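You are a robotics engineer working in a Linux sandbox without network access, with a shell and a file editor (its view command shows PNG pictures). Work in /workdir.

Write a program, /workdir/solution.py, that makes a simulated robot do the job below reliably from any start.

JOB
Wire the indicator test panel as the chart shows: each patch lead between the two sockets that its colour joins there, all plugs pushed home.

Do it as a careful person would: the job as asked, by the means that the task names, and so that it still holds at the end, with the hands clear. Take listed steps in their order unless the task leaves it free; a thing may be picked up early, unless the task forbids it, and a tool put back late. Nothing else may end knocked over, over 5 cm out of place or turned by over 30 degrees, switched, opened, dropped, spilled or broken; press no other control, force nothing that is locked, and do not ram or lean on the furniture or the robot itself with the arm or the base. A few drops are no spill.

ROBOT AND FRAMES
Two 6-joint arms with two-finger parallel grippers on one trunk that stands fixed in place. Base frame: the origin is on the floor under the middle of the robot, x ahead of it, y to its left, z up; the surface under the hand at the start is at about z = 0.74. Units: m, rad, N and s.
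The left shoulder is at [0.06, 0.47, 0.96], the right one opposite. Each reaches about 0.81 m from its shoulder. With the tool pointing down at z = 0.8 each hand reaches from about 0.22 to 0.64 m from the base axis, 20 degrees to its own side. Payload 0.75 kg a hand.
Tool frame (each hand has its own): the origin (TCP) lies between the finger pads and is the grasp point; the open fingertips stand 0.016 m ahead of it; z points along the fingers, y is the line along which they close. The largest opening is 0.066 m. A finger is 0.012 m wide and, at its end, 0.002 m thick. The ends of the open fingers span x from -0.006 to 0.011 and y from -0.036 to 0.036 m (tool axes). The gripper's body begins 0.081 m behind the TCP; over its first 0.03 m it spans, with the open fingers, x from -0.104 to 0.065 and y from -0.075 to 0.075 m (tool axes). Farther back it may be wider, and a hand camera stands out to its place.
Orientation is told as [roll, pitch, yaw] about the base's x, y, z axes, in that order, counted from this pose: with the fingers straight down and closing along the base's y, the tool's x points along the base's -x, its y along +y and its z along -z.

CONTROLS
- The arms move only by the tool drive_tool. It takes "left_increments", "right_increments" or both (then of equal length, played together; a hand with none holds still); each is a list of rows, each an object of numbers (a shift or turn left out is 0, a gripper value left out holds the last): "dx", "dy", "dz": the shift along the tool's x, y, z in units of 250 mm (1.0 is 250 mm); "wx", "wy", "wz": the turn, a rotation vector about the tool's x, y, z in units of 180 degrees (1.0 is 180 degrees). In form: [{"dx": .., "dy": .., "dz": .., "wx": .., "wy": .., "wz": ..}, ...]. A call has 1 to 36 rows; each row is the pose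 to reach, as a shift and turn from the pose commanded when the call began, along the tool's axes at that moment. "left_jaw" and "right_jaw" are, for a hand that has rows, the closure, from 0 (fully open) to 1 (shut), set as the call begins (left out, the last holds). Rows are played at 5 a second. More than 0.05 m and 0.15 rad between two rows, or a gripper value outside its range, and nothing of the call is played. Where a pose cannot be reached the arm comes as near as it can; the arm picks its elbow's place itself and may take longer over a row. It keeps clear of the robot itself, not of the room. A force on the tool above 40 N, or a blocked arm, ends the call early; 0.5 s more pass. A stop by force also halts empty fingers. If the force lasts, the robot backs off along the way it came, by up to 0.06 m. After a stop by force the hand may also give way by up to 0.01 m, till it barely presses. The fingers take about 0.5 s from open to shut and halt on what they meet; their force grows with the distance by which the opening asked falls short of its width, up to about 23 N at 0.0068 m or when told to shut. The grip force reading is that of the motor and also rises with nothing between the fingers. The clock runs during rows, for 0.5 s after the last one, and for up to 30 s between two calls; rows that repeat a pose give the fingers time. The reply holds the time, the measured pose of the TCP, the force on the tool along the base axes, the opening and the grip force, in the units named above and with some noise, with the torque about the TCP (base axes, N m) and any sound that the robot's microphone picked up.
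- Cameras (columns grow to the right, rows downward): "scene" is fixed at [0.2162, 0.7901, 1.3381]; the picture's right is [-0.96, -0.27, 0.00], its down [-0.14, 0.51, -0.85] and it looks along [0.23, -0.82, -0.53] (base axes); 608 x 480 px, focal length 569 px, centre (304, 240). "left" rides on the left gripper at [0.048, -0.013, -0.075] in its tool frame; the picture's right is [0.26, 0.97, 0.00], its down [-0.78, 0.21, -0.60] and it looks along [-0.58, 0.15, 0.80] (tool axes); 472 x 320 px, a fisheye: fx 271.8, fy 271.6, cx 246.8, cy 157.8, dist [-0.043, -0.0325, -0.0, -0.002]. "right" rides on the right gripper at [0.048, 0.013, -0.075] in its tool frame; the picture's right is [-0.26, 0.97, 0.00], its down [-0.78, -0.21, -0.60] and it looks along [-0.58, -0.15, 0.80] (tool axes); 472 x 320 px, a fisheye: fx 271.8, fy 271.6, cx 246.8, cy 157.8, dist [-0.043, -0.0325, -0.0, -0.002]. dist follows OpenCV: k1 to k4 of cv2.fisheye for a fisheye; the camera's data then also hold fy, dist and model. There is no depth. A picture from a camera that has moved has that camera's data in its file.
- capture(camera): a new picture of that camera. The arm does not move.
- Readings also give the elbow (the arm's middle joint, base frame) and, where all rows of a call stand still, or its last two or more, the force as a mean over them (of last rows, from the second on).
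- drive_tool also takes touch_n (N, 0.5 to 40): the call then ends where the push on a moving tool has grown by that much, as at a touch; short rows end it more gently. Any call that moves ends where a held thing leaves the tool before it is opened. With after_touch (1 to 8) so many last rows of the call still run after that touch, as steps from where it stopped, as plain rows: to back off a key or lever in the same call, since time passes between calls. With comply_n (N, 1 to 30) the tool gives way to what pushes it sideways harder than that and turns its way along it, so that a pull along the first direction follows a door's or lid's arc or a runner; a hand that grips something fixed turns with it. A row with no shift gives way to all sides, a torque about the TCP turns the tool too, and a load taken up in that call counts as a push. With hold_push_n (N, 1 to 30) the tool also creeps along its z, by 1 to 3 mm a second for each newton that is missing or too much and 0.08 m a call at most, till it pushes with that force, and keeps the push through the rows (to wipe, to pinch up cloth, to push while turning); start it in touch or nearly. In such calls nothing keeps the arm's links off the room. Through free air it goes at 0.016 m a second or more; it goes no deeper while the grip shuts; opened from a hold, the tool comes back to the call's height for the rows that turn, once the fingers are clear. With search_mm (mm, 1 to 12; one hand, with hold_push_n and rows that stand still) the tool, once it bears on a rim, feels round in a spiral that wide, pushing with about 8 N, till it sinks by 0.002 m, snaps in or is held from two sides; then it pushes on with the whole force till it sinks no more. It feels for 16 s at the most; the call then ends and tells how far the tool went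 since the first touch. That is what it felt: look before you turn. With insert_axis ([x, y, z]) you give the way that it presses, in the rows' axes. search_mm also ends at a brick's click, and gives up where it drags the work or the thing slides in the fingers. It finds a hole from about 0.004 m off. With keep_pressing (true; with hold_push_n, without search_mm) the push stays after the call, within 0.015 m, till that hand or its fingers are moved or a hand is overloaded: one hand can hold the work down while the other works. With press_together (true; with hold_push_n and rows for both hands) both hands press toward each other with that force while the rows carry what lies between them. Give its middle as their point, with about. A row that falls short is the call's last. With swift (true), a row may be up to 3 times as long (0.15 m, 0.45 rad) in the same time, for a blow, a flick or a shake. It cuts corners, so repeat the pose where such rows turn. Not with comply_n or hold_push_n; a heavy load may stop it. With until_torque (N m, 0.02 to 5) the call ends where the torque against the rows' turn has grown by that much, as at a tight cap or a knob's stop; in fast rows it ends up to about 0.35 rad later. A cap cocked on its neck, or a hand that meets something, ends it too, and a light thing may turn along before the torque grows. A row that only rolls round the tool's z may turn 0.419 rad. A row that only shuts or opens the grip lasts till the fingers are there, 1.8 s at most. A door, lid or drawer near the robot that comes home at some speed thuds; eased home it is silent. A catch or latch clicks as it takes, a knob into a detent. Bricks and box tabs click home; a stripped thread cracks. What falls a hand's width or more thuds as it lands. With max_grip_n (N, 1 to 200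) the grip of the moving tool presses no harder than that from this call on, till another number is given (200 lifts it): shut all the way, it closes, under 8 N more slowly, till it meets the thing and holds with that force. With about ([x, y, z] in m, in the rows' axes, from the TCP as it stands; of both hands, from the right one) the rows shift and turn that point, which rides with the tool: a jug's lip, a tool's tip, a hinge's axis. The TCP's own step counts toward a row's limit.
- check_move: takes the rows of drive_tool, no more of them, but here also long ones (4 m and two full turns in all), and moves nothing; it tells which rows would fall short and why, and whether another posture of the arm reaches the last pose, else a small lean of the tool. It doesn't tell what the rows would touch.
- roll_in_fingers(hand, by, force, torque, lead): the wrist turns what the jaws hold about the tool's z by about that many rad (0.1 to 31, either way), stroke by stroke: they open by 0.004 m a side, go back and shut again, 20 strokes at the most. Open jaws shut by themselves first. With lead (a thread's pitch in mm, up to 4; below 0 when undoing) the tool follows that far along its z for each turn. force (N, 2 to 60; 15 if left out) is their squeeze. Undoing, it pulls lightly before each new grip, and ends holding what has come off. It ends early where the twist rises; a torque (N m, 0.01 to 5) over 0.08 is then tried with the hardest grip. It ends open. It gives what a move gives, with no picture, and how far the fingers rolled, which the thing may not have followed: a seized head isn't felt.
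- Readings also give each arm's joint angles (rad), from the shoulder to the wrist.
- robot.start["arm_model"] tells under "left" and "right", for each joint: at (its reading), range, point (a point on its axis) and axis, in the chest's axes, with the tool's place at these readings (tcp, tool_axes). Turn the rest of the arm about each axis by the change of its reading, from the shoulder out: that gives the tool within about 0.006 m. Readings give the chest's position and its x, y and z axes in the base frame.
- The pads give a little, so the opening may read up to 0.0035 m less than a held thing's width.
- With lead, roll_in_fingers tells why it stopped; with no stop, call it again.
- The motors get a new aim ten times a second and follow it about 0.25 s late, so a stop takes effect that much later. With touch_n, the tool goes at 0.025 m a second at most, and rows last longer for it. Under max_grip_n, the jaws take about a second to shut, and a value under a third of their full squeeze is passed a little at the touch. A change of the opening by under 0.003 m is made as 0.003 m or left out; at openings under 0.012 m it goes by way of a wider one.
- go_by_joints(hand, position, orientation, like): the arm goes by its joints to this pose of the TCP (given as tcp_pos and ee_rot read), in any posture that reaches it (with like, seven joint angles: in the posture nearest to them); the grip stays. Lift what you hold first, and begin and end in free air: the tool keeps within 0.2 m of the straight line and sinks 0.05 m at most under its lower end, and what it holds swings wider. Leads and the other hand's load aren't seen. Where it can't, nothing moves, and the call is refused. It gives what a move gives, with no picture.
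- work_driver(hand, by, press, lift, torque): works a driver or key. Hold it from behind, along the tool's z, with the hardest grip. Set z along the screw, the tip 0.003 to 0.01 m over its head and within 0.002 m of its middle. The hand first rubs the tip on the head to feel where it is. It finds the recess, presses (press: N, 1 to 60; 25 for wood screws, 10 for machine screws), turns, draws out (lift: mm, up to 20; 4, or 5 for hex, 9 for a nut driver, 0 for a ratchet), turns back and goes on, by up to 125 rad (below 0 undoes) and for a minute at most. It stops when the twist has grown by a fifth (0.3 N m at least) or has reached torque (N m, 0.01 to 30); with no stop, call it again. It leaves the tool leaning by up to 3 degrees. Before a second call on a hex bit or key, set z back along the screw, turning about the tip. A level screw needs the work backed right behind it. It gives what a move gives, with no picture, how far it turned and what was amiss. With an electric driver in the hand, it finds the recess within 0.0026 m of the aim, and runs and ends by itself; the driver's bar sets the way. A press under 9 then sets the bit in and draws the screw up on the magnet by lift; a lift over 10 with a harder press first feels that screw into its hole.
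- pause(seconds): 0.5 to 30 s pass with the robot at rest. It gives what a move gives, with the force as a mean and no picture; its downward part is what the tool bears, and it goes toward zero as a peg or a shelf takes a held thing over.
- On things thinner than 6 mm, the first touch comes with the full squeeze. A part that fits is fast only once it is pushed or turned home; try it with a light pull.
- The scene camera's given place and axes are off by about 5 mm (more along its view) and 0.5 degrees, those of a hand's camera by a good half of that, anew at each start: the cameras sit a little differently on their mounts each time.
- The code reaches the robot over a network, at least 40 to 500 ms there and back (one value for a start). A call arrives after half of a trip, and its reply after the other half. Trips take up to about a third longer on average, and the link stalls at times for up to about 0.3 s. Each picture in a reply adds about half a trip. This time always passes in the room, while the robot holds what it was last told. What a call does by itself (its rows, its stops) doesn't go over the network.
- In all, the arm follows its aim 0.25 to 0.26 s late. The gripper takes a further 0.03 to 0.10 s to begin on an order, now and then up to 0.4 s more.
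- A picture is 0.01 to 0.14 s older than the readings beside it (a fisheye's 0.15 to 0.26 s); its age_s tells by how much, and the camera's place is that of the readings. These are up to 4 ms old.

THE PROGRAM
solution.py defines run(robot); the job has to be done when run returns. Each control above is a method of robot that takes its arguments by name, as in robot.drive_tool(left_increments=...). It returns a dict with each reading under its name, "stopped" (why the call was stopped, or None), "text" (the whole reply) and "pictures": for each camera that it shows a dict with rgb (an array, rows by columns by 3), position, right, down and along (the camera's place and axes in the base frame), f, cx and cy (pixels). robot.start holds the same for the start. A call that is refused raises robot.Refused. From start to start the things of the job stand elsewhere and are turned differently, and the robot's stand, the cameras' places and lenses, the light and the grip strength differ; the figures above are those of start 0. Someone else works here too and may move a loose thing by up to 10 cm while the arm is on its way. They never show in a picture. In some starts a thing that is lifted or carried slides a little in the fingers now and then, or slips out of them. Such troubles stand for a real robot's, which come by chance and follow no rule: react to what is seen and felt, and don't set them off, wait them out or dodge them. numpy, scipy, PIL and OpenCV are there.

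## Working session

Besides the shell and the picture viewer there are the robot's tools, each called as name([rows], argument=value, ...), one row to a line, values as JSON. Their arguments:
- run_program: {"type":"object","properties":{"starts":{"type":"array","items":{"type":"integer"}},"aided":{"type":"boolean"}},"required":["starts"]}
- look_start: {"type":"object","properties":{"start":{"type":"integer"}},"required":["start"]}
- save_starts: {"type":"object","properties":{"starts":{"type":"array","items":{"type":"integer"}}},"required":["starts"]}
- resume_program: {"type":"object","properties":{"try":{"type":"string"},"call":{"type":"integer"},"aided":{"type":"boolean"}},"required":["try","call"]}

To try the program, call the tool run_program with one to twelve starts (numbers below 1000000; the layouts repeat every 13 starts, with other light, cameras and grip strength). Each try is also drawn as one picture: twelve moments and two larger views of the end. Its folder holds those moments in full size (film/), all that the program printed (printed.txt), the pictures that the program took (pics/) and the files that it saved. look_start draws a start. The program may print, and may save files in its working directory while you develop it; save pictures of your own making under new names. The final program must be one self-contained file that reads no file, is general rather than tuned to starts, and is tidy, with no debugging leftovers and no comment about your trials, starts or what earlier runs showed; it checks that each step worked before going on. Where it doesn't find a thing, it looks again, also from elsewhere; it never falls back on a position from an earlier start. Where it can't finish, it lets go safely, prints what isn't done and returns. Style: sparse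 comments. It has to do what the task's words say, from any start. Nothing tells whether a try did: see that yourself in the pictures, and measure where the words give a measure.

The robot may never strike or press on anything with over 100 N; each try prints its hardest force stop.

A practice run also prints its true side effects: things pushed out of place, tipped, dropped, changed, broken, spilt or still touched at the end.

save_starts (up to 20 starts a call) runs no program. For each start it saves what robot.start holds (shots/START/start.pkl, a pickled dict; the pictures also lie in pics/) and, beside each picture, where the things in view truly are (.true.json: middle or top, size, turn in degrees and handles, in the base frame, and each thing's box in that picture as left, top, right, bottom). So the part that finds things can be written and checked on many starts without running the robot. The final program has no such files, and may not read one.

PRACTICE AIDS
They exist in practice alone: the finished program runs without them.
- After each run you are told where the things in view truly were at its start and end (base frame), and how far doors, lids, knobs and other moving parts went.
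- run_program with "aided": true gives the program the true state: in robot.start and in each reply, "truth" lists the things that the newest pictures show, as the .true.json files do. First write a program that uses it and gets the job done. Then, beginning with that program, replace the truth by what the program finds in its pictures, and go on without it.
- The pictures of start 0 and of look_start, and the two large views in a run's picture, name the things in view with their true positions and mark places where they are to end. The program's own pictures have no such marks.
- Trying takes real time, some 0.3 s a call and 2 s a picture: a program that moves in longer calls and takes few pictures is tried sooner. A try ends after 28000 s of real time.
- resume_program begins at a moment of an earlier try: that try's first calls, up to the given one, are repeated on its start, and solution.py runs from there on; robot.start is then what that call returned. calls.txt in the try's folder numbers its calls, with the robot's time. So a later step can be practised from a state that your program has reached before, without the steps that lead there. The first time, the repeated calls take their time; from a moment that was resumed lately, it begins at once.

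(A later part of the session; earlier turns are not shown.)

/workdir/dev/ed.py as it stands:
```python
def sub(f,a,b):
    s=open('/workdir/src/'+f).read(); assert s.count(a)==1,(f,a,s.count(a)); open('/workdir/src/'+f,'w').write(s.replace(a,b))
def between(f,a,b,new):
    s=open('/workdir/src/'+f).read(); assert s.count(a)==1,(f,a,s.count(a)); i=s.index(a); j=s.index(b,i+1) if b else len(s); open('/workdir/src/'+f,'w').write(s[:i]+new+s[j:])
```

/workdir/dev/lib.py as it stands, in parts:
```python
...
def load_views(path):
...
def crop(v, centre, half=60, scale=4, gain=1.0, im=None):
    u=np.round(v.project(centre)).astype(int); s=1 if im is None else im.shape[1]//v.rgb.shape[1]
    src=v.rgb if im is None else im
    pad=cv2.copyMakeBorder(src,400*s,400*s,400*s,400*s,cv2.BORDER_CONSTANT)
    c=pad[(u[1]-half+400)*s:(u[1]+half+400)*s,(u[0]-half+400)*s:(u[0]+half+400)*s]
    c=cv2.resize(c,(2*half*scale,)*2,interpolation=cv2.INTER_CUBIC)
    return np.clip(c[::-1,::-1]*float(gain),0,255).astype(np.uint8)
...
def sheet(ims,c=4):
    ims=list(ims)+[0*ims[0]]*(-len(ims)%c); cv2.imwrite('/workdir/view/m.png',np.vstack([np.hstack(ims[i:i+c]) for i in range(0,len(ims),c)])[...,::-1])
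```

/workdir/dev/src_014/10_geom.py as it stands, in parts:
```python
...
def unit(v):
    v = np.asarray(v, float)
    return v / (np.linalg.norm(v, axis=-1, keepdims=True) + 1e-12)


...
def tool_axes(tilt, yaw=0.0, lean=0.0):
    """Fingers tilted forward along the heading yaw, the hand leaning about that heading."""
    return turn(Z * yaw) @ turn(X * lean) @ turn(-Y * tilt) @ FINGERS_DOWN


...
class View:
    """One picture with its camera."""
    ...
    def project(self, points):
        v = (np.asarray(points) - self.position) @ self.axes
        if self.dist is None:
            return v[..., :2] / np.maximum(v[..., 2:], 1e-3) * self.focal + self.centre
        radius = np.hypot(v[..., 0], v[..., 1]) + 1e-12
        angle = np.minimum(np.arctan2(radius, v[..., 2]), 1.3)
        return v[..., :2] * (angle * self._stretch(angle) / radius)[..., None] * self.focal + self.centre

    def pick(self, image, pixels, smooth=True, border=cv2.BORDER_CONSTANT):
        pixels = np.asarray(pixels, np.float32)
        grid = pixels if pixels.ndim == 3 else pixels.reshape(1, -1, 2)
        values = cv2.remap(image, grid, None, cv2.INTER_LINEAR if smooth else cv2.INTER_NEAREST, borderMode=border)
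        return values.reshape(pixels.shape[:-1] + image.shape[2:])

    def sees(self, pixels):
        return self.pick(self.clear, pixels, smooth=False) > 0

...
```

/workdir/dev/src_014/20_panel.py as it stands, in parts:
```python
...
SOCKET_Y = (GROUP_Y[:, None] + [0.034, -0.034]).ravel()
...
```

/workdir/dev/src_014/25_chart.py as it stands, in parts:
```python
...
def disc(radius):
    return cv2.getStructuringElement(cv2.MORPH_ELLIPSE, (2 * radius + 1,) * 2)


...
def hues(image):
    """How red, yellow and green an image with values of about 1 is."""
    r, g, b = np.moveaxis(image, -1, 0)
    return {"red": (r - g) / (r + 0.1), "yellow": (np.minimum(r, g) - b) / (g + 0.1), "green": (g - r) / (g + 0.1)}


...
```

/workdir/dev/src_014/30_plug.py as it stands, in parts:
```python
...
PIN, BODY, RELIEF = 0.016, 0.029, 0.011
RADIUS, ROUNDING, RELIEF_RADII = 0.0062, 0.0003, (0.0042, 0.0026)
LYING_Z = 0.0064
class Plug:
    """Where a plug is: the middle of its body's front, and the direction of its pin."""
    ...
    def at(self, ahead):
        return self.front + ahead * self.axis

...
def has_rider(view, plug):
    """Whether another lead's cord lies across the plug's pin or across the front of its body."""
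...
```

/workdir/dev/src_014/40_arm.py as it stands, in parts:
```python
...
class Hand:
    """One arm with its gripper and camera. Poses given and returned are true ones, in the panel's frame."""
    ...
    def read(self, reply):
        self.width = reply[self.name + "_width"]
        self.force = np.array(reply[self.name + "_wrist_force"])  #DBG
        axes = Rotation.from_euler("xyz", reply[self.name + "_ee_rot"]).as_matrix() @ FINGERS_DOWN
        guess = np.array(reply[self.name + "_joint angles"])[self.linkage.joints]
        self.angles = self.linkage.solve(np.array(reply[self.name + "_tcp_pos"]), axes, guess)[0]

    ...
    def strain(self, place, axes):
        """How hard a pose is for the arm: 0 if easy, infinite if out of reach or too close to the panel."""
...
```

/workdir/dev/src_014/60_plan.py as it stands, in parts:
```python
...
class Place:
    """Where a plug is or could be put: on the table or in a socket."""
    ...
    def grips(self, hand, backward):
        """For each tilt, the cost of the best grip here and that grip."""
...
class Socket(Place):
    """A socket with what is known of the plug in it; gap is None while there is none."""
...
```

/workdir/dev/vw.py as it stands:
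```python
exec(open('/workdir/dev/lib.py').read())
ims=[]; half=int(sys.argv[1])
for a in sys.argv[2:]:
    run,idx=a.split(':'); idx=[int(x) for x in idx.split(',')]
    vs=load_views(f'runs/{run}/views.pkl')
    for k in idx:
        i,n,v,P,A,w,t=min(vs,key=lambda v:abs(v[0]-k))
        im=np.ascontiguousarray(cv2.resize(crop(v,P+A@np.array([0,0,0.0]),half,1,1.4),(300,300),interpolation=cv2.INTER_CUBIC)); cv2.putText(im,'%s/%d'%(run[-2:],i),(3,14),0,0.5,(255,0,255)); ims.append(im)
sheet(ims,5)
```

View /workdir/view/m.png

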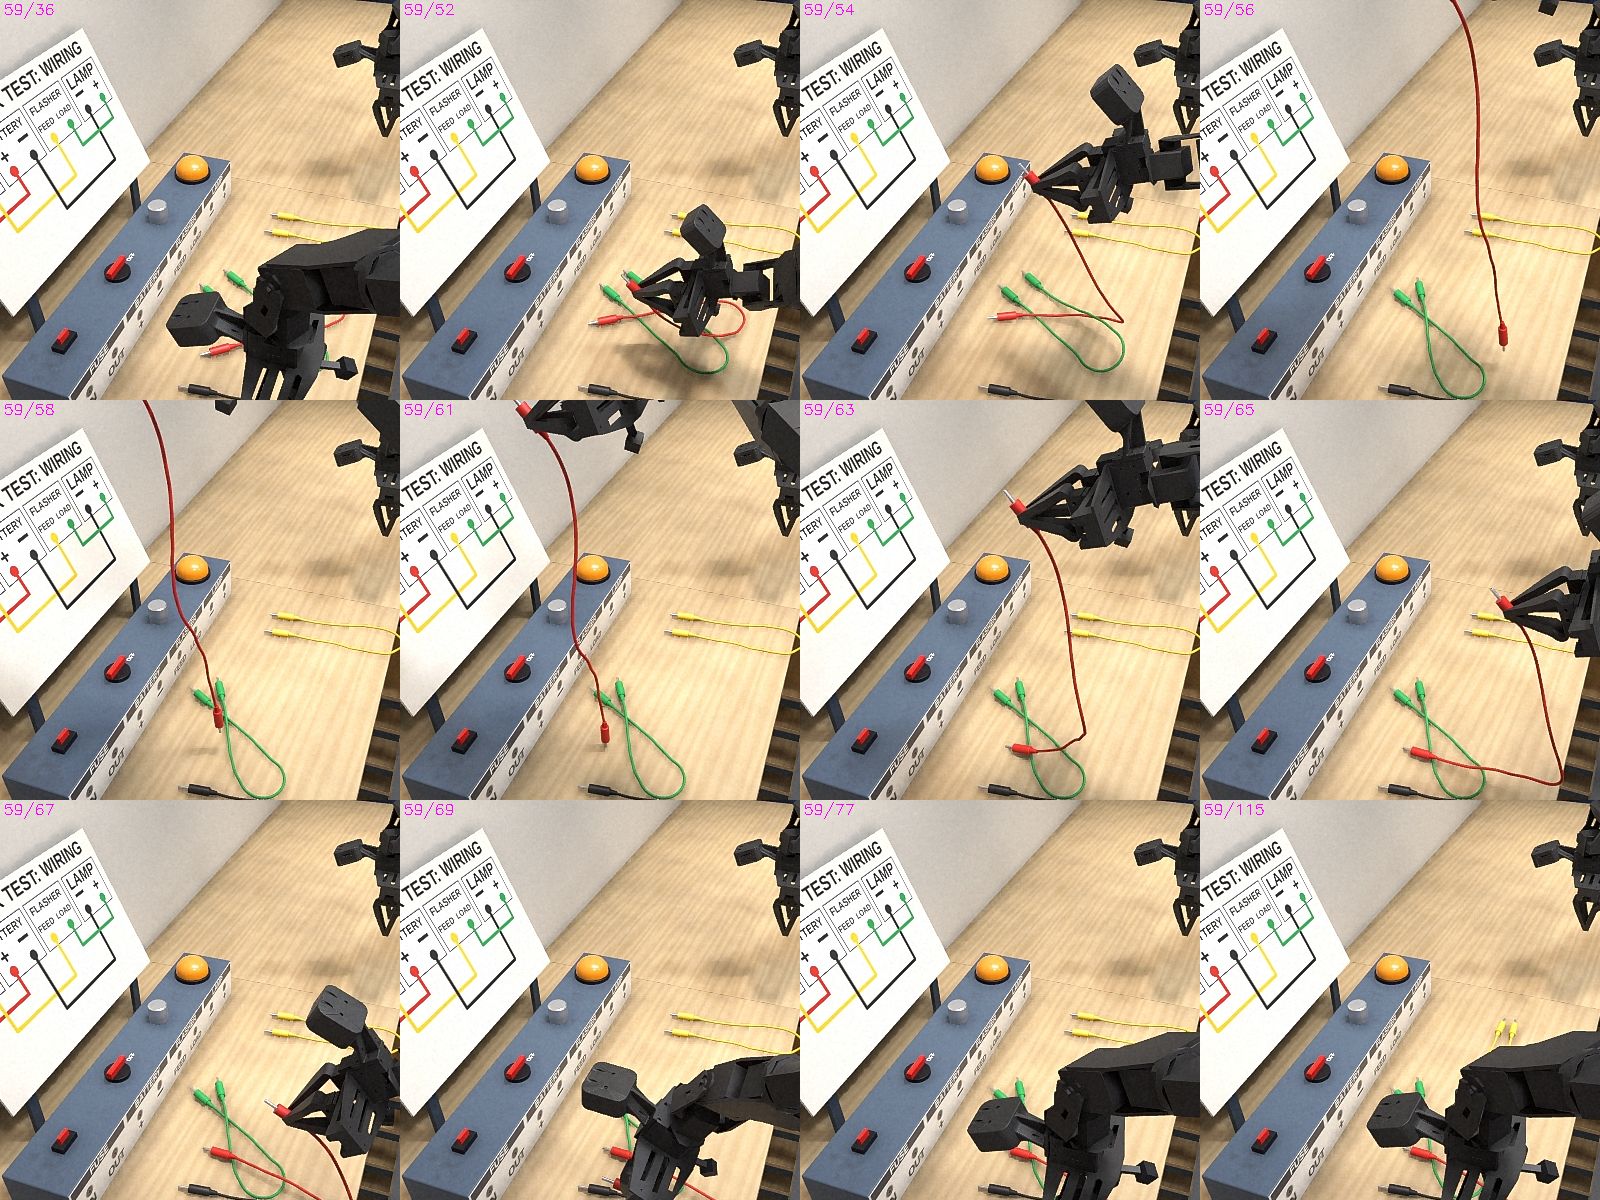

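```bash
cd /workdir; for s in 54 58 62; do grep "SNAP" runs/015_start$s/dbg.txt | grep -v "low\|mid" | cut -c1-200 | sed 's/F \[[^]]*\]//; s/| y.*//' | head -11; grep "SNAP top" runs/015_start$s/dbg.txt | tail -2 | sed 's/F \[[^]]*\]//' | tr '|' '\n' | awk '/SNAP/{sub(/ r .*/,""); printf "%s",$0} / [0-9] *$/||/ 1[0-9] *$/{print}' ; done; cat > dev/w5.py <<'E'
exec(open('/workdir/dev/lib.py').read())
class R0: start=pickle.load(open('shots/0/start.pkl','rb'))
h=Hand(R0,'left',set()); h.origin=np.array([1.0,0,0.74]); print(np.round(h.linkage.limits,2).tolist(), h.linkage.straight_elbow, h.linkage.points[1], h.linkage.arm_length, h.linkage.hand_length)
ys=np.arange(0.16,-0.17,-0.04)
print(' '*16,''.join('%11d'%round(y*100) for y in ys))
for z in (0.0,0.3,0.4,0.46,0.5):
  for x in (0.3,0.36,0.42,0.48):
    row=''
    for y in ys:
        p=np.array([x-1,y,z]); o=h.origin+p-h.linkage.points[1]; rad=np.arctan2(o[1],o[0])
        if z==0:
            g=Place(Plug('',[x-1+0.013,y,LYING_Z],X)).grips(h,False); row+='%11.1f'%min([a[0] for a in g.values()]+[np.inf]); continue
        c,t,s=min((h.strain(p,tool_axes(np.radians(t),s*rad)),t,s) for t in (50,60,70,80,90) for s in (0.4,0.7,1))
        row+=' %3.1f/%d/%3d'%(c,t,np.degrees(s*rad)) if np.isfinite(c) else '          -'
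    print('z%.2f x%.2f     '%(z,x),row)
for x in (0.5,0.53,0.556):
    h.origin=np.array([x,0,0.74]); row=''
    for y in ys:
        h.origin[1]=y-SOCKET_Y[3]; s=Socket(3,'red'); row+='%11.1f'%min([a[0] for a in s.grips(h,False).values()]+[np.inf])
    print('socket x%.3f   '%x,row)
E
python3 dev/w5.py
```

```text
[36] SNAP before tcp [-274.8  224.8  163. ]  r [-127   65    6] 7 90 | r [-121   13    6] 6 90 
[56] SNAP top tcp [-170.4   67.8  530.1]  r [-153   60  524] 1 140 | r [-240   87   57] -185 7 
[58] SNAP over tcp [-52.3 110.  528.4]  r [-34 102 522] 0 140 | r [-109   90   54] -182 3
[59] SNAP over tcp [-52.3 110.  528.4]  r [-34 102 522] 0 140 | r [-100   92   53] -181 1
[61] SNAP near tcp [-55.1 110.2 486.2]  r [-38 102 479] 0 140 | r [-87  96  28] -180 5
[63] SNAP tip tcp [-156.4  110.3  402.4]  r [-139  103  395] 0 141 | r [-110   98   10] -174 73
[65] SNAP back tcp [-253.8  108.2  301.5]  r [-236  102  295] 1 140 | r [-111  101    7] -181 90
[67] SNAP turn tcp [-257.3  188.2  211.7]  r [-242  182  201] 0 121 | r [-111  108    7] -6 90
[69] SNAP forth tcp [-194.7  242.1  129.9]  r [-184  234  118] 0 101 | r [-111  112    7] -11 90
[77] SNAP after tcp [-272.6  226.5  159.3]  r [-105  232    7] 1 90 | r [-111  113    7] -12 90 
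[92] SNAP before tcp [-271.4 -448.   163.4]  r [-105  232    7] 1 90 | r [-111  113    7] -12 90 
[112] SNAP top tcp [-100.6 -224.2  533.2]  y [-176 -214   59] -169 8 
[150] SNAP top tcp [-114.2  209.2  530. ]  b [-164  181   49] -176 3 
[36] SNAP before tcp [-297.6  285.6  163.1]  r [-103  106    6] 14 90 | r [-98  53   6] 16 90 
[56] SNAP top tcp [-119.9   86.2  528.4]  r [-126   89  522] -3 140 | r [-215  129   56] -190 8 
[58] SNAP over tcp [-54.3 112.5 530.3]  r [-61 113 524] -15 140 | r [-137  112   55] -198 3
[59] SNAP over tcp [-54.3 112.5 530.3]  r [-61 113 524] -15 140 | r [-135  112   55] -198 3
[61] SNAP near tcp [-56.1 109.  487. ]  r [-62 111 480] -4 140 | r [-120  114   28] -189 3
[63] SNAP tip tcp [-154.   111.1  402.4]  r [-161  114  396] -3 140 | r [-143  114   10] -173 73
[65] SNAP back tcp [-254.9  109.3  301.3]  r [-261  113  295] -3 140 | r [-145  118    7] -177 90
[67] SNAP turn tcp [-255.   189.1  212.6]  r [-265  193  203] -4 124 | r [-145  124    7] -1 90
[69] SNAP forth tcp [-195.9  240.   129.1]  r [-211  243  118] -1 103 | r [-145  130    7] -9 90
[77] SNAP after tcp [-295.6  287.7  160. ]  r [-132  242    7] 1 90 | r [-145  130    7] -9 90 
[92] SNAP before tcp [-299.8 -390.2  161.6]  r [-132  242    7] 1 90 | r [-145  130    7] -9 90 
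[112] SNAP top tcp [-170.2 -160.6  533.2]  y [-276 -142   63] -170 9 
[150] SNAP top tcp [-126.9  216.3  528.5]  b [-215  195   51] -176 6 
[36] SNAP before tcp [-286.9  279.8  162.6]  r [-115   75    6] 27 90 | r [-110   25    7] 32 88 
[56] SNAP top tcp [-130.4    7.4  530.4]  r [-210  -22   59] -203 10 | r [-132   -5  525] -30 138 
[58] SNAP over tcp [-55.2 109.2 531.7]  r [-123   83   58] -183 6 | r [-54 100 526] -9 138
[59] SNAP over tcp [-55.2 109.2 531.7]  r [-121   84   58] -184 6 | r [-54 100 526] -9 138
[61] SNAP near tcp [-55.4 109.3 483.6]  r [-112   98   28] -178 3 | r [-54 103 478] 3 137
[63] SNAP tip tcp [-155.9  110.4  404. ]  r [-136   98   10] -191 73 | r [-155  106  398] 4 138
[65] SNAP back tcp [-254.2  110.6  300.1]  r [-138   94    7] -184 90 | r [-252  108  294] 4 138
[67] SNAP turn tcp [-254.6  186.4  213.4]  r [-139   94    7] -19 90 | r [-255  185  205] 3 118
[69] SNAP forth tcp [-195.6  241.8  128.7]  r [-139   94    7] -20 90 | r [-200  239  120] 1 98
[77] SNAP after tcp [-285.9  282.7  159.8]  r [-137  101    7] -209 90 | r [-123  240    7] -181 90 
[92] SNAP before tcp [-289.7 -393.5  162.9]  r [-137  101    7] -209 90 | r [-123  240    7] -181 90 
[112] SNAP top tcp [-156.3 -148.   531. ]  y [-232 -120   57] -169 9 
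[150] SNAP top tcp [-195.6  182.4  530.8]  b [-296  154   58] -174 10 
[[-3.05, 3.05], [-1.82, 1.22], [0.03, 3.11], [-3.05, 3.05], [-1.83, 2.2], [-3.05, 3.05]] 0.19617712870398396 [0.1 0.5 1. ] 0.6058335108008699 0.19980663152157907
                          16         12          8          4          0         -4         -8        -12        -16
z0.00 x0.30              0.0        0.0        0.0        0.0        0.1        0.2        0.8        1.9        4.2
z0.00 x0.36              0.0        0.0        0.0        0.1        0.2        0.6        1.4        2.9        inf
z0.00 x0.42              0.0        0.0        0.0        0.1        0.4        1.0        2.3        4.9        inf
z0.00 x0.48              0.0        0.1        0.2        0.4        1.0        2.2        4.6        inf        inf
z0.30 x0.30       0.0/50/-20 0.0/50/-22 0.0/50/-23 0.0/50/-42 0.0/70/-25 0.0/80/-45 0.0/90/-46 0.0/90/-47 0.1/90/-48
z0.30 x0.36       0.0/50/-18 0.0/50/-19 0.0/50/-20 0.0/70/-22 0.0/80/-22 0.0/80/-41 0.0/90/-42 0.0/90/-44 0.1/90/-45
z0.30 x0.42       0.0/50/-16 0.0/50/-17 0.0/60/-18 0.0/80/-20 0.0/80/-36 0.0/90/-38 0.0/90/-39 0.1/90/-41 0.3/90/-42
z0.30 x0.48       0.0/60/-14 0.0/70/-15 0.0/80/-17 0.0/90/-31 0.0/90/-33 0.0/90/-35 0.1/90/-36 0.2/90/-38 0.7/90/-39
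z0.40 x0.30       0.0/50/-20 0.0/50/-38 0.0/60/-40 0.0/70/-42 0.0/80/-44 0.0/90/-45 0.0/90/-46 0.0/90/-47 0.2/90/-48
z0.40 x0.36       0.0/50/-32 0.0/60/-19 0.0/70/-20 0.0/90/-22 0.0/90/-40 0.0/90/-41 0.0/90/-42 0.1/90/-44 0.3/90/-45
z0.40 x0.42       0.0/60/-28 0.0/70/-17 0.0/80/-18 0.0/90/-35 0.0/90/-36 0.0/90/-38 0.1/90/-39 0.2/90/-41 0.6/90/-42
z0.40 x0.48       0.0/80/-14 0.0/90/-15 0.0/90/-30 0.0/90/-31 0.0/90/-33 0.1/90/-35 0.3/90/-36 0.6/90/-38 2.0/90/-39
z0.46 x0.30       0.0/60/-20 0.0/60/-55 0.0/70/-40 0.0/80/-42 0.0/90/-44 0.0/90/-45 0.0/90/-46 0.1/90/-47 0.3/90/-48
z0.46 x0.36       0.0/60/-45 0.0/70/-34 0.0/90/-20 0.0/90/-38 0.0/90/-40 0.0/90/-41 0.1/90/-42 0.2/90/-44 0.5/90/-45
z0.46 x0.42       0.0/80/-16 0.0/90/-17 0.0/90/-18 0.0/90/-20 0.1/90/-21 0.1/90/-38 0.2/90/-39 0.5/90/-41 1.3/90/-42
z0.46 x0.48       0.0/90/-14 0.0/90/-15 0.0/90/-17 0.1/90/-18 0.2/90/-19 0.3/80/-35 0.5/90/-36 1.1/90/-38          -
z0.50 x0.30       0.0/70/-36 0.0/70/-55 0.0/80/-40 0.0/90/-42 0.0/90/-44 0.0/90/-45 0.1/90/-46 0.2/90/-47 0.5/90/-48
z0.50 x0.36       0.0/70/-45 0.0/90/-19 0.0/90/-20 0.0/80/-38 0.0/90/-40 0.1/90/-41 0.2/90/-42 0.4/90/-44 1.0/90/-45
z0.50 x0.42       0.0/90/-16 0.0/90/-17 0.0/90/-18 0.0/90/-20 0.1/80/-36 0.2/90/-38 0.3/90/-39 0.7/90/-41 2.2/90/-60
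z0.50 x0.48       0.0/90/-14 0.0/90/-15 0.1/90/-17 0.1/90/-18 0.3/80/-33 0.4/90/-35 0.7/90/-36 2.1/90/-54          -
socket x0.500            0.0        0.1        0.2        0.3        0.5        0.9        1.7        inf        inf
socket x0.530            0.1        0.1        0.3        0.4        0.7        1.3        2.6        inf        inf
socket x0.556            0.1        0.2        0.4        0.6        1.1        1.9        inf        inf        inf
```

```bash
cd /workdir; python3 - <<'E'
import cv2,numpy as np
ims=[cv2.imread(f'runs/015_start{s}/maps.png') for s in (54,58,59,62)]
cv2.imwrite('view/m2.png',np.vstack([i[:264] for i in ims]))
E
```

```text
(no output)
```

View /workdir/view/m2.png

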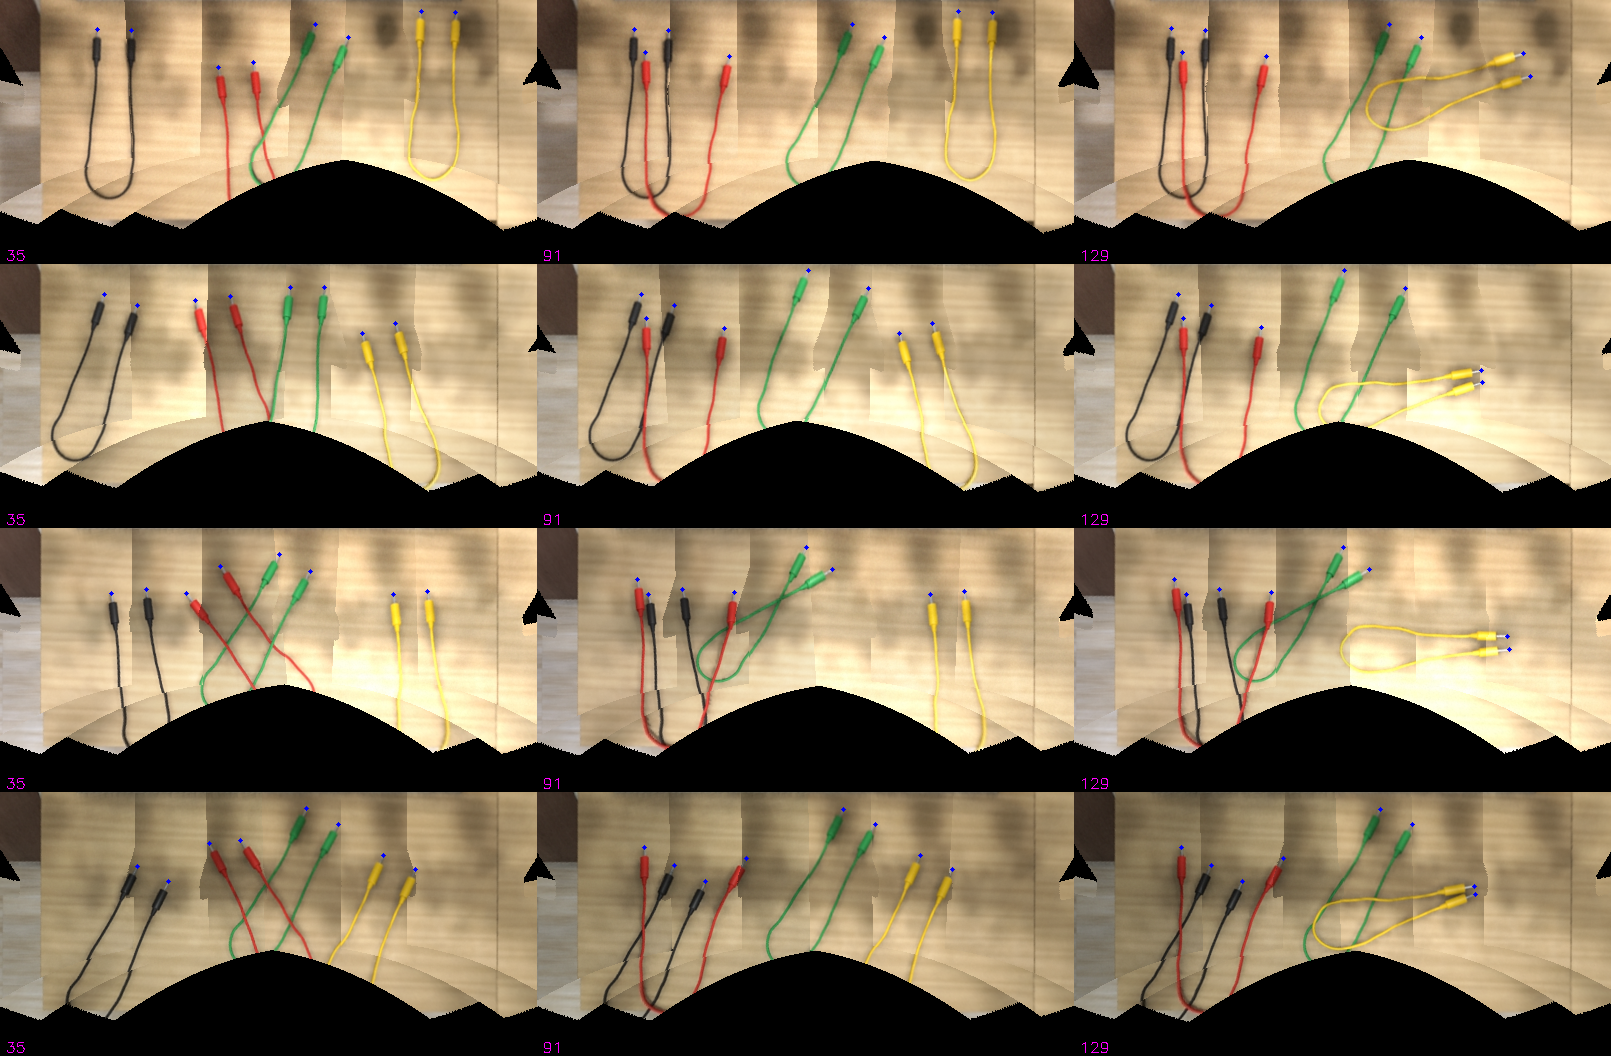

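```bash
cd /workdir; for s in 40 44 45 51; do echo == $s; grep -n "MOVE\|MISHAP\|RIDER\|BADFIT\| grip " runs/014_start$s/dbg.txt | cut -d: -f2- | cut -c1-62 | awk '/MOVE/{if(m&&bad)print m; m=$1" "$3" "$4; bad=0; next} / grip /{if($2=="grip") m=m" grip"$1; next} {if(bad<2) m=m" | "$1" "$2" "$5" "$6" "$7; bad++} END{if(bad)print m}'; done
```

```text
== 40
[271] right yellow grip[281] | [318] MISHAP arm stopped: stopped
[368] left yellow grip[378] | [413] MISHAP arm stopped: stopped | [428] MISHAP arm stopped: stopped
[480] right green grip[490] | [525] MISHAP arm stopped: stopped
[633] left black grip[643] | [645] RIDER    | [647] RIDER   
[670] left black grip[680] | [684] MISHAP arm didn't get | [686] MISHAP arm didn't get
[805] right black grip[815] | [891] MISHAP arm stopped: stopped | [912] MISHAP arm stopped: stopped
== 44
[170] left red grip[180] | [216] MISHAP arm stopped: stopped
[578] left black grip[588] | [598] MISHAP arm didn't get
[685] right black grip[695] | [697] RIDER    | [699] BADFIT   
== 45
[458] right yellow grip[468] | [528] MISHAP arm stopped: stopped | [547] MISHAP arm stopped: stopped
[668] left black grip[678] | [680] RIDER    | [691] MISHAP arm didn't get
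== 51
[271] left red grip[281] | [326] MISHAP arm stopped: stopped
[362] right yellow grip[372] | [377] MISHAP arm didn't get | [386] MISHAP arm didn't get
[614] left red grip[624] | [660] MISHAP arm stopped: stopped
[696] left yellow grip[706] | [710] MISHAP arm stopped: stopped | [712] MISHAP arm stopped: stopped
[730] right yellow grip[740] | [778] MISHAP arm stopped: stopped | [799] MISHAP arm stopped: stopped
[857] left yellow grip[867] | [869] RIDER    | [871] RIDER   
[904] left yellow grip[914] | [959] MISHAP arm stopped: stopped | [986] MISHAP arm stopped: stopped
```

```bash
cd /workdir; python3 dev/vw.py 110 014_start40:675,679,682,641,645 014_start44:583,587,590,693,697 014_start45:677,680,682 014_start51:371,374,705,708,866,869,871
```

```text
(no output)
```

View /workdir/view/m.png

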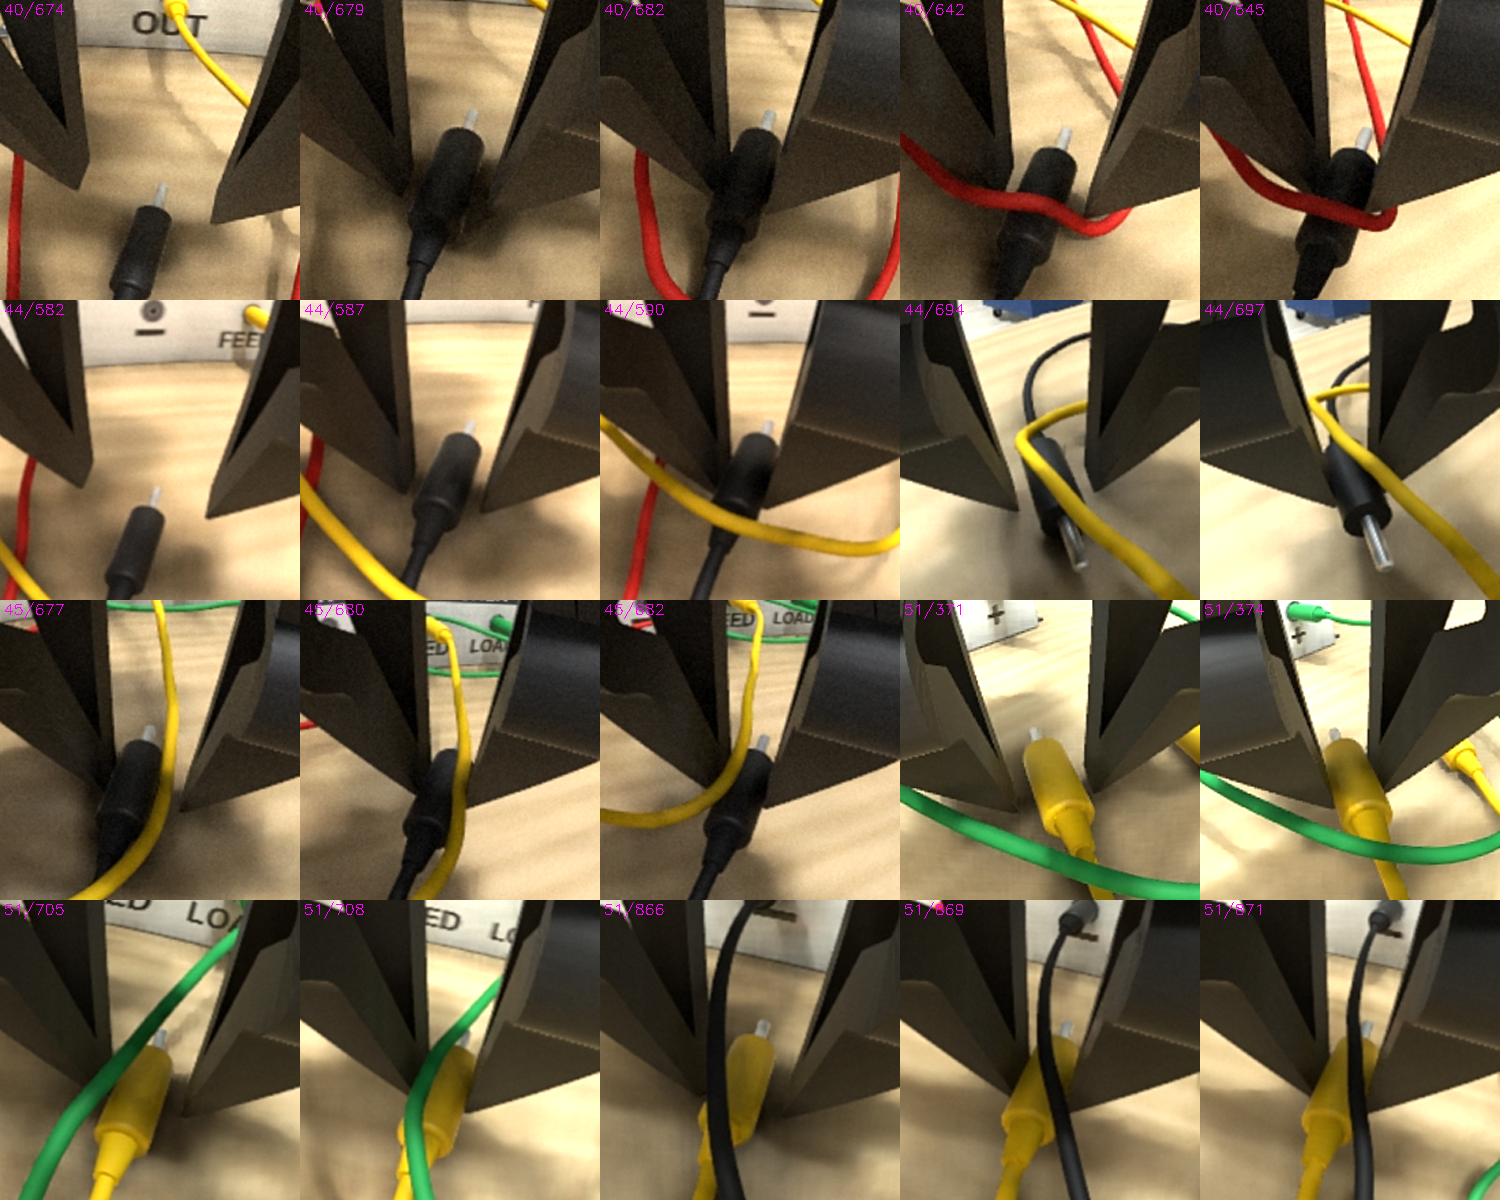

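```bash
cd /workdir; grep -h "mount" runs/014*/dbg.txt | cut -d' ' -f3- | paste - - ; cat > dev/w6.py <<'E'
exec(open('/workdir/dev/lib.py').read())
vs=load_views('runs/014_start45/views.pkl'); ims=[]
for i,n,v,P,A,w,t in vs:
    if 120<i<139:
        print(i,n,P*1000,round(w,4)); im=v.rgb.copy(); im[v.clear==0]=im[v.clear==0]//2+np.array([0,0,100],np.uint8); ims.append(im[::-1,::-1])
sheet(ims,3)
E
python3 dev/w6.py
```

```text
[ 0.6 -0.6 -1.8] 1.0	[-1.9  0.6 -0.6] 1.0
[-2.5 -0.8  4.1] 1.0	[-5.1  0.2  0.6] 1.0
[-2.6 -1.6  2.6] 0.9559	[-1.5  1.7 -3.6] 1.0
[-1.4 -0.4  2.6] 1.0	[-2.6 -2.7  2. ] 0.9853
[-1.9  0.5  3.2] 0.9706	[-2.7 -2.2  3.2] 1.0
[ 2.8 -1.3 -2.7] 0.9706	[ 4.9  0.3 -8.5] 1.0
[ 4.   0.9 -5. ] 0.8676	[-5.6 -2.1  1.9] 0.9853
[-2.1  0.8 -0.3] 1.0	[ 2.1 -0.6 -1.4] 0.8824
[-1.4  3.5  1.9] 0.7647	[-1.2  1.3  4.6] 1.0
[-2.7  2.3 -1.9] 1.0	[ 2.3  2.2 -3.5] 1.0
[-5.5  2.3  0.4] 1.0	[-0.5  1.1 -2.7] 0.9265
[-2.3  0.4  2.6] 0.9853	[-0.  -1.4 -5. ] 1.0
124 right [ -36.8 -252.5   50.1] 0.0219
128 left [-189.1  270.8  173.3] 0.0659
130 left [-190.9  159.7  170.6] 0.0659
132 left [-188.6   51.2  168. ] 0.0659
135 right [-189.5 -281.2  171.1] 0.0655
137 right [-189.2 -169.9  170.2] 0.0655
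```

View /workdir/view/m.png

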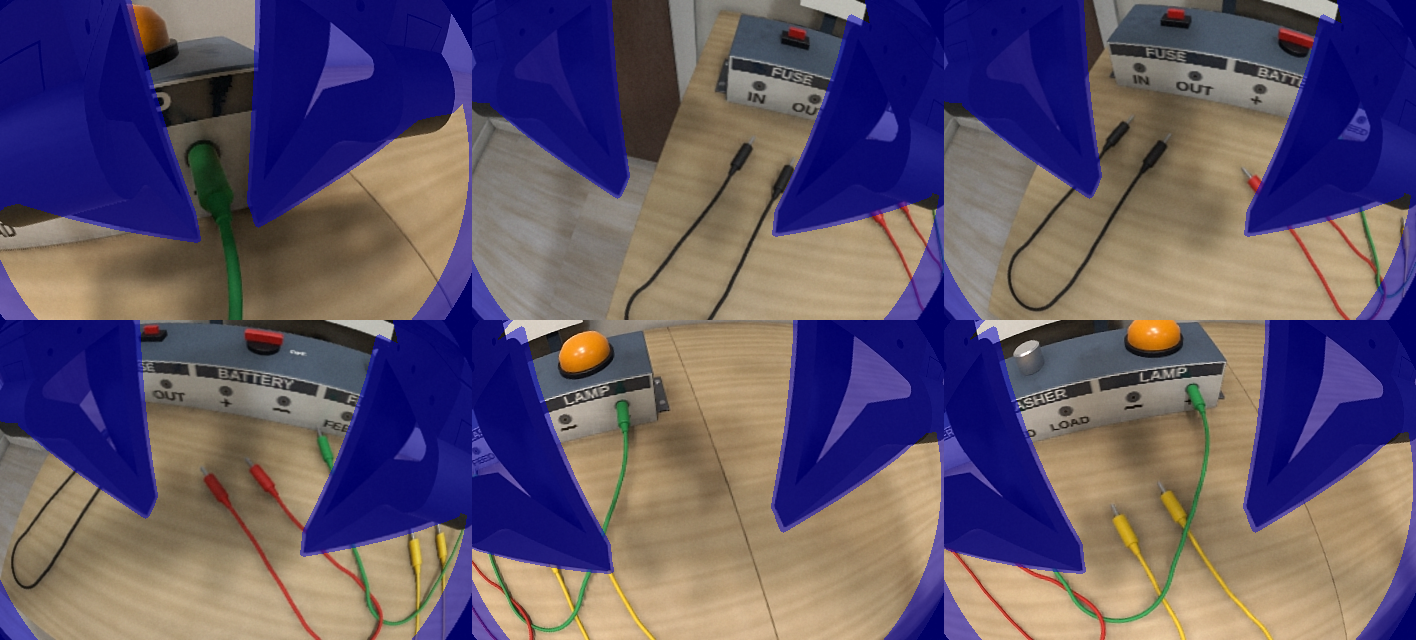

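```bash
cd /workdir; cat dev/w2.py; cat dev/meas.py; cat dev/s9.py | head -40; grep -h "STOPPED" runs/014*/dbg.txt | cut -c1-330 | sed 's/^\[[0-9]*\]//; s/[0-9]\+/N/g; s/left\|right/H/g' | sort | uniq -c | sort -rn | head -5
```

```text
exec(open('/workdir/dev/lib.py').read())
D=pickle.load(open('dev/meas.pkl','rb')); R=[]
for run,i,vd,col,front,ax,k in D:
    v=View.__new__(View); v.__dict__.update(vd); p=Plug(col,front,ax); r=has_rider(v,p); R.append((max(RIDE),run,i,col,v,p))
R.sort(key=lambda r:-r[0][0]); ims=[]
for r in R[:40]:
    im=np.ascontiguousarray(crop(r[4],r[5].front,45,2,1.3)); cv2.putText(im,'%s/%d %s%.2f'%(r[1],r[2],r[0][1][0],r[0][0]),(3,12),0,0.45,(255,0,255)); ims.append(im)
sheet(ims,8); print(len(R))
for name,pic,pic0 in pickle.load(open('dev/scenes.pkl','rb')):
    view=View(pic); view=view.placed(view.position-[0.53,0,0.74],view.axes)
    fit=locate_by_face(view, np.zeros(3), variances(0.1, 0.2, 0.01, 0.005, 0.005, 0.1), (0.09, 0.2, 0.02, 0))
    print(''.join(c[0] for c in read_chart(view.placed(view.position + fit.x[:3], view.axes))),end=' ')
exec(open('/workdir/dev/lib.py').read())
import re
out=[]
for f in sorted(glob.glob(f'runs/{sys.argv[1]}_*/dbg.txt')):
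    run=f.split('/')[1]; want={}; col=None
    for l in open(f):
        m=re.search(r'MOVE \w+ (\w+)',l)
        if m: col=m.group(1); k=0
        m=re.match(r'\[(\d+)\]   measured \[(.*?)\] yp \[(.*?)\]',l)
        if m:
            tip=np.array([float(x) for x in m.group(2).split()])/1000; y,p=np.radians([float(x) for x in m.group(3).split()])
            ax=heading(y)*np.cos(p)+Z*np.sin(p); want[int(m.group(1))]=(col,tip-PIN*ax,ax,k); k+=1
    if not want: continue
    for v in load_views(f'runs/{run}/views.pkl'):
        if v[0] in want: out.append((run[-2:],v[0],dict(v[2].__dict__),*want[v[0]]))
pickle.dump(out,open('dev/meas.pkl','wb')); print(len(out))
exec(open('/workdir/dev/lib.py').read())
import os
plog=lambda *a: print(*a) if a[0] in ('PLAN',) else None
if not os.path.exists('dev/first.pkl'):
    out=[]
    for s in range(26,37):
        vs=load_views(f'runs/013_start{s}/views.pkl'); log=pickle.load(open(f'runs/013_start{s}/log.pkl','rb'))
        o=[l for l in open(f'runs/013_start{s}/dbg.txt') if 'origin' in l][0]; o=np.array([float(x) for x in o.split('[')[2].split(']')[0].split()])/1000
        out.append((s,log[0][2],o,[dict(v[2].__dict__) for v in vs[4:10]]))
    pickle.dump(out,open('dev/first.pkl','wb'))
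for s,st,o,vds in pickle.load(open('dev/first.pkl','rb')):
    class R: start=st
    j=Job(R); j.set_origin(o); t0=time.time()
    j.sockets=[Socket(n,c) for n,c in enumerate('red yellow red black yellow green black green'.split())]
    tables=[]
    for d in vds:
        v=View.__new__(View); v.__dict__.update(d); tables.append(TableView(v))
    leads=j.leads(tables); t1=time.time()
    pl=Planner(j.hands,j.sockets,j.free_spots(tables),[],leads); m=pl.first_move(frozenset(),None); print(s,(j.origin*100)[:2],[len(v) for v in leads.values()],round(t1-t0,1),round(time.time()-t1,1))
     57  STOPPED stopped in row N (H hand): the force on the tool passed its limit at N N (the readings are from after the stop); the commanded pose is now the measured one
     17  STOPPED stopped in row N (H hand): the held thing H the tool; the commanded pose is now the measured one
      3  STOPPED stopped (H hand): the force on the tool passed its limit at N N (the readings are from after the stop); the commanded pose is now the measured one
```

```bash
cd /workdir; cat > /tmp/e.py <<'E'
exec(open('/workdir/dev/ed.py').read())
between('30_plug.py','def has_rider(',None,'''def riders(view, plug, foremost=0.013):
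    """The points along a held plug at which another lead's cord hides it."""
    aheads = np.arange(-BODY - RELIEF, foremost, 0.0005)
    axis = plug.front + aheads[:, None] * plug.axis
    aside = np.outer((aheads > 0.002 - BODY) & (aheads < -0.002), 0.6 * RADIUS * unit(np.cross(plug.axis, view.position - plug.middle)))
    lines = view.project(np.array([axis - aside, axis, axis + aside]))
    image = cv2.GaussianBlur(view.rgb, (0, 0), 1.0).astype(np.float32) / 80
    tint = view.pick(image, lines)
    bright = tint.max(axis=2) + 0.1
    around = view.pick(cv2.morphologyEx(image.max(axis=2), cv2.MORPH_CLOSE, disc(11)), lines) + 0.1
    shares = {**hues(tint), "black": (1 - bright / around) * (np.ptp(tint, axis=2) < 0.35 * bright)}
    hidden = np.any([share > 0.47 for colour, share in shares.items() if colour != plug.colour], axis=0) & view.sees(lines)
    RIDE[:] = [(float(np.sort((share * view.sees(lines)).max(axis=0))[-3]), c) for c, share in shares.items() if c != plug.colour]  #DBG
    return axis[cv2.erode(hidden.astype(np.uint8), np.ones((1, 3)), borderValue=0).any(axis=0)]
RIDE = []  #DBG
''')
E
python3 /tmp/e.py; python3 dev/meas.py 014; cat > dev/w2.py <<'E'
exec(open('/workdir/dev/lib.py').read())
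D=pickle.load(open('dev/meas.pkl','rb')); R=[]
for run,i,vd,col,front,ax,k in D:
    v=View.__new__(View); v.__dict__.update(vd); p=Plug(col,front,ax); r=riders(v,p); R.append((max(RIDE),run,i,col,v,p,(r-p.front)@p.axis))
R.sort(key=lambda r:-r[0][0]); ims=[]
for r in R[:32]:
    im=np.ascontiguousarray(crop(r[4],r[5].at(-0.015),70,1,1.3)); im=cv2.resize(im,(200,200)); cv2.putText(im,'%s/%d %s%.2f'%(r[1],r[2],r[0][1][0],r[0][0]),(3,12),0,0.45,(255,0,255))
    if len(r[6]): cv2.putText(im,'%d..%d'%(r[6].min()*1000,r[6].max()*1000),(3,190),0,0.45,(255,0,255))
    ims.append(im)
sheet(ims,8); print(len(R))
E
python3 dev/w2.py
```

```text
225
225
```

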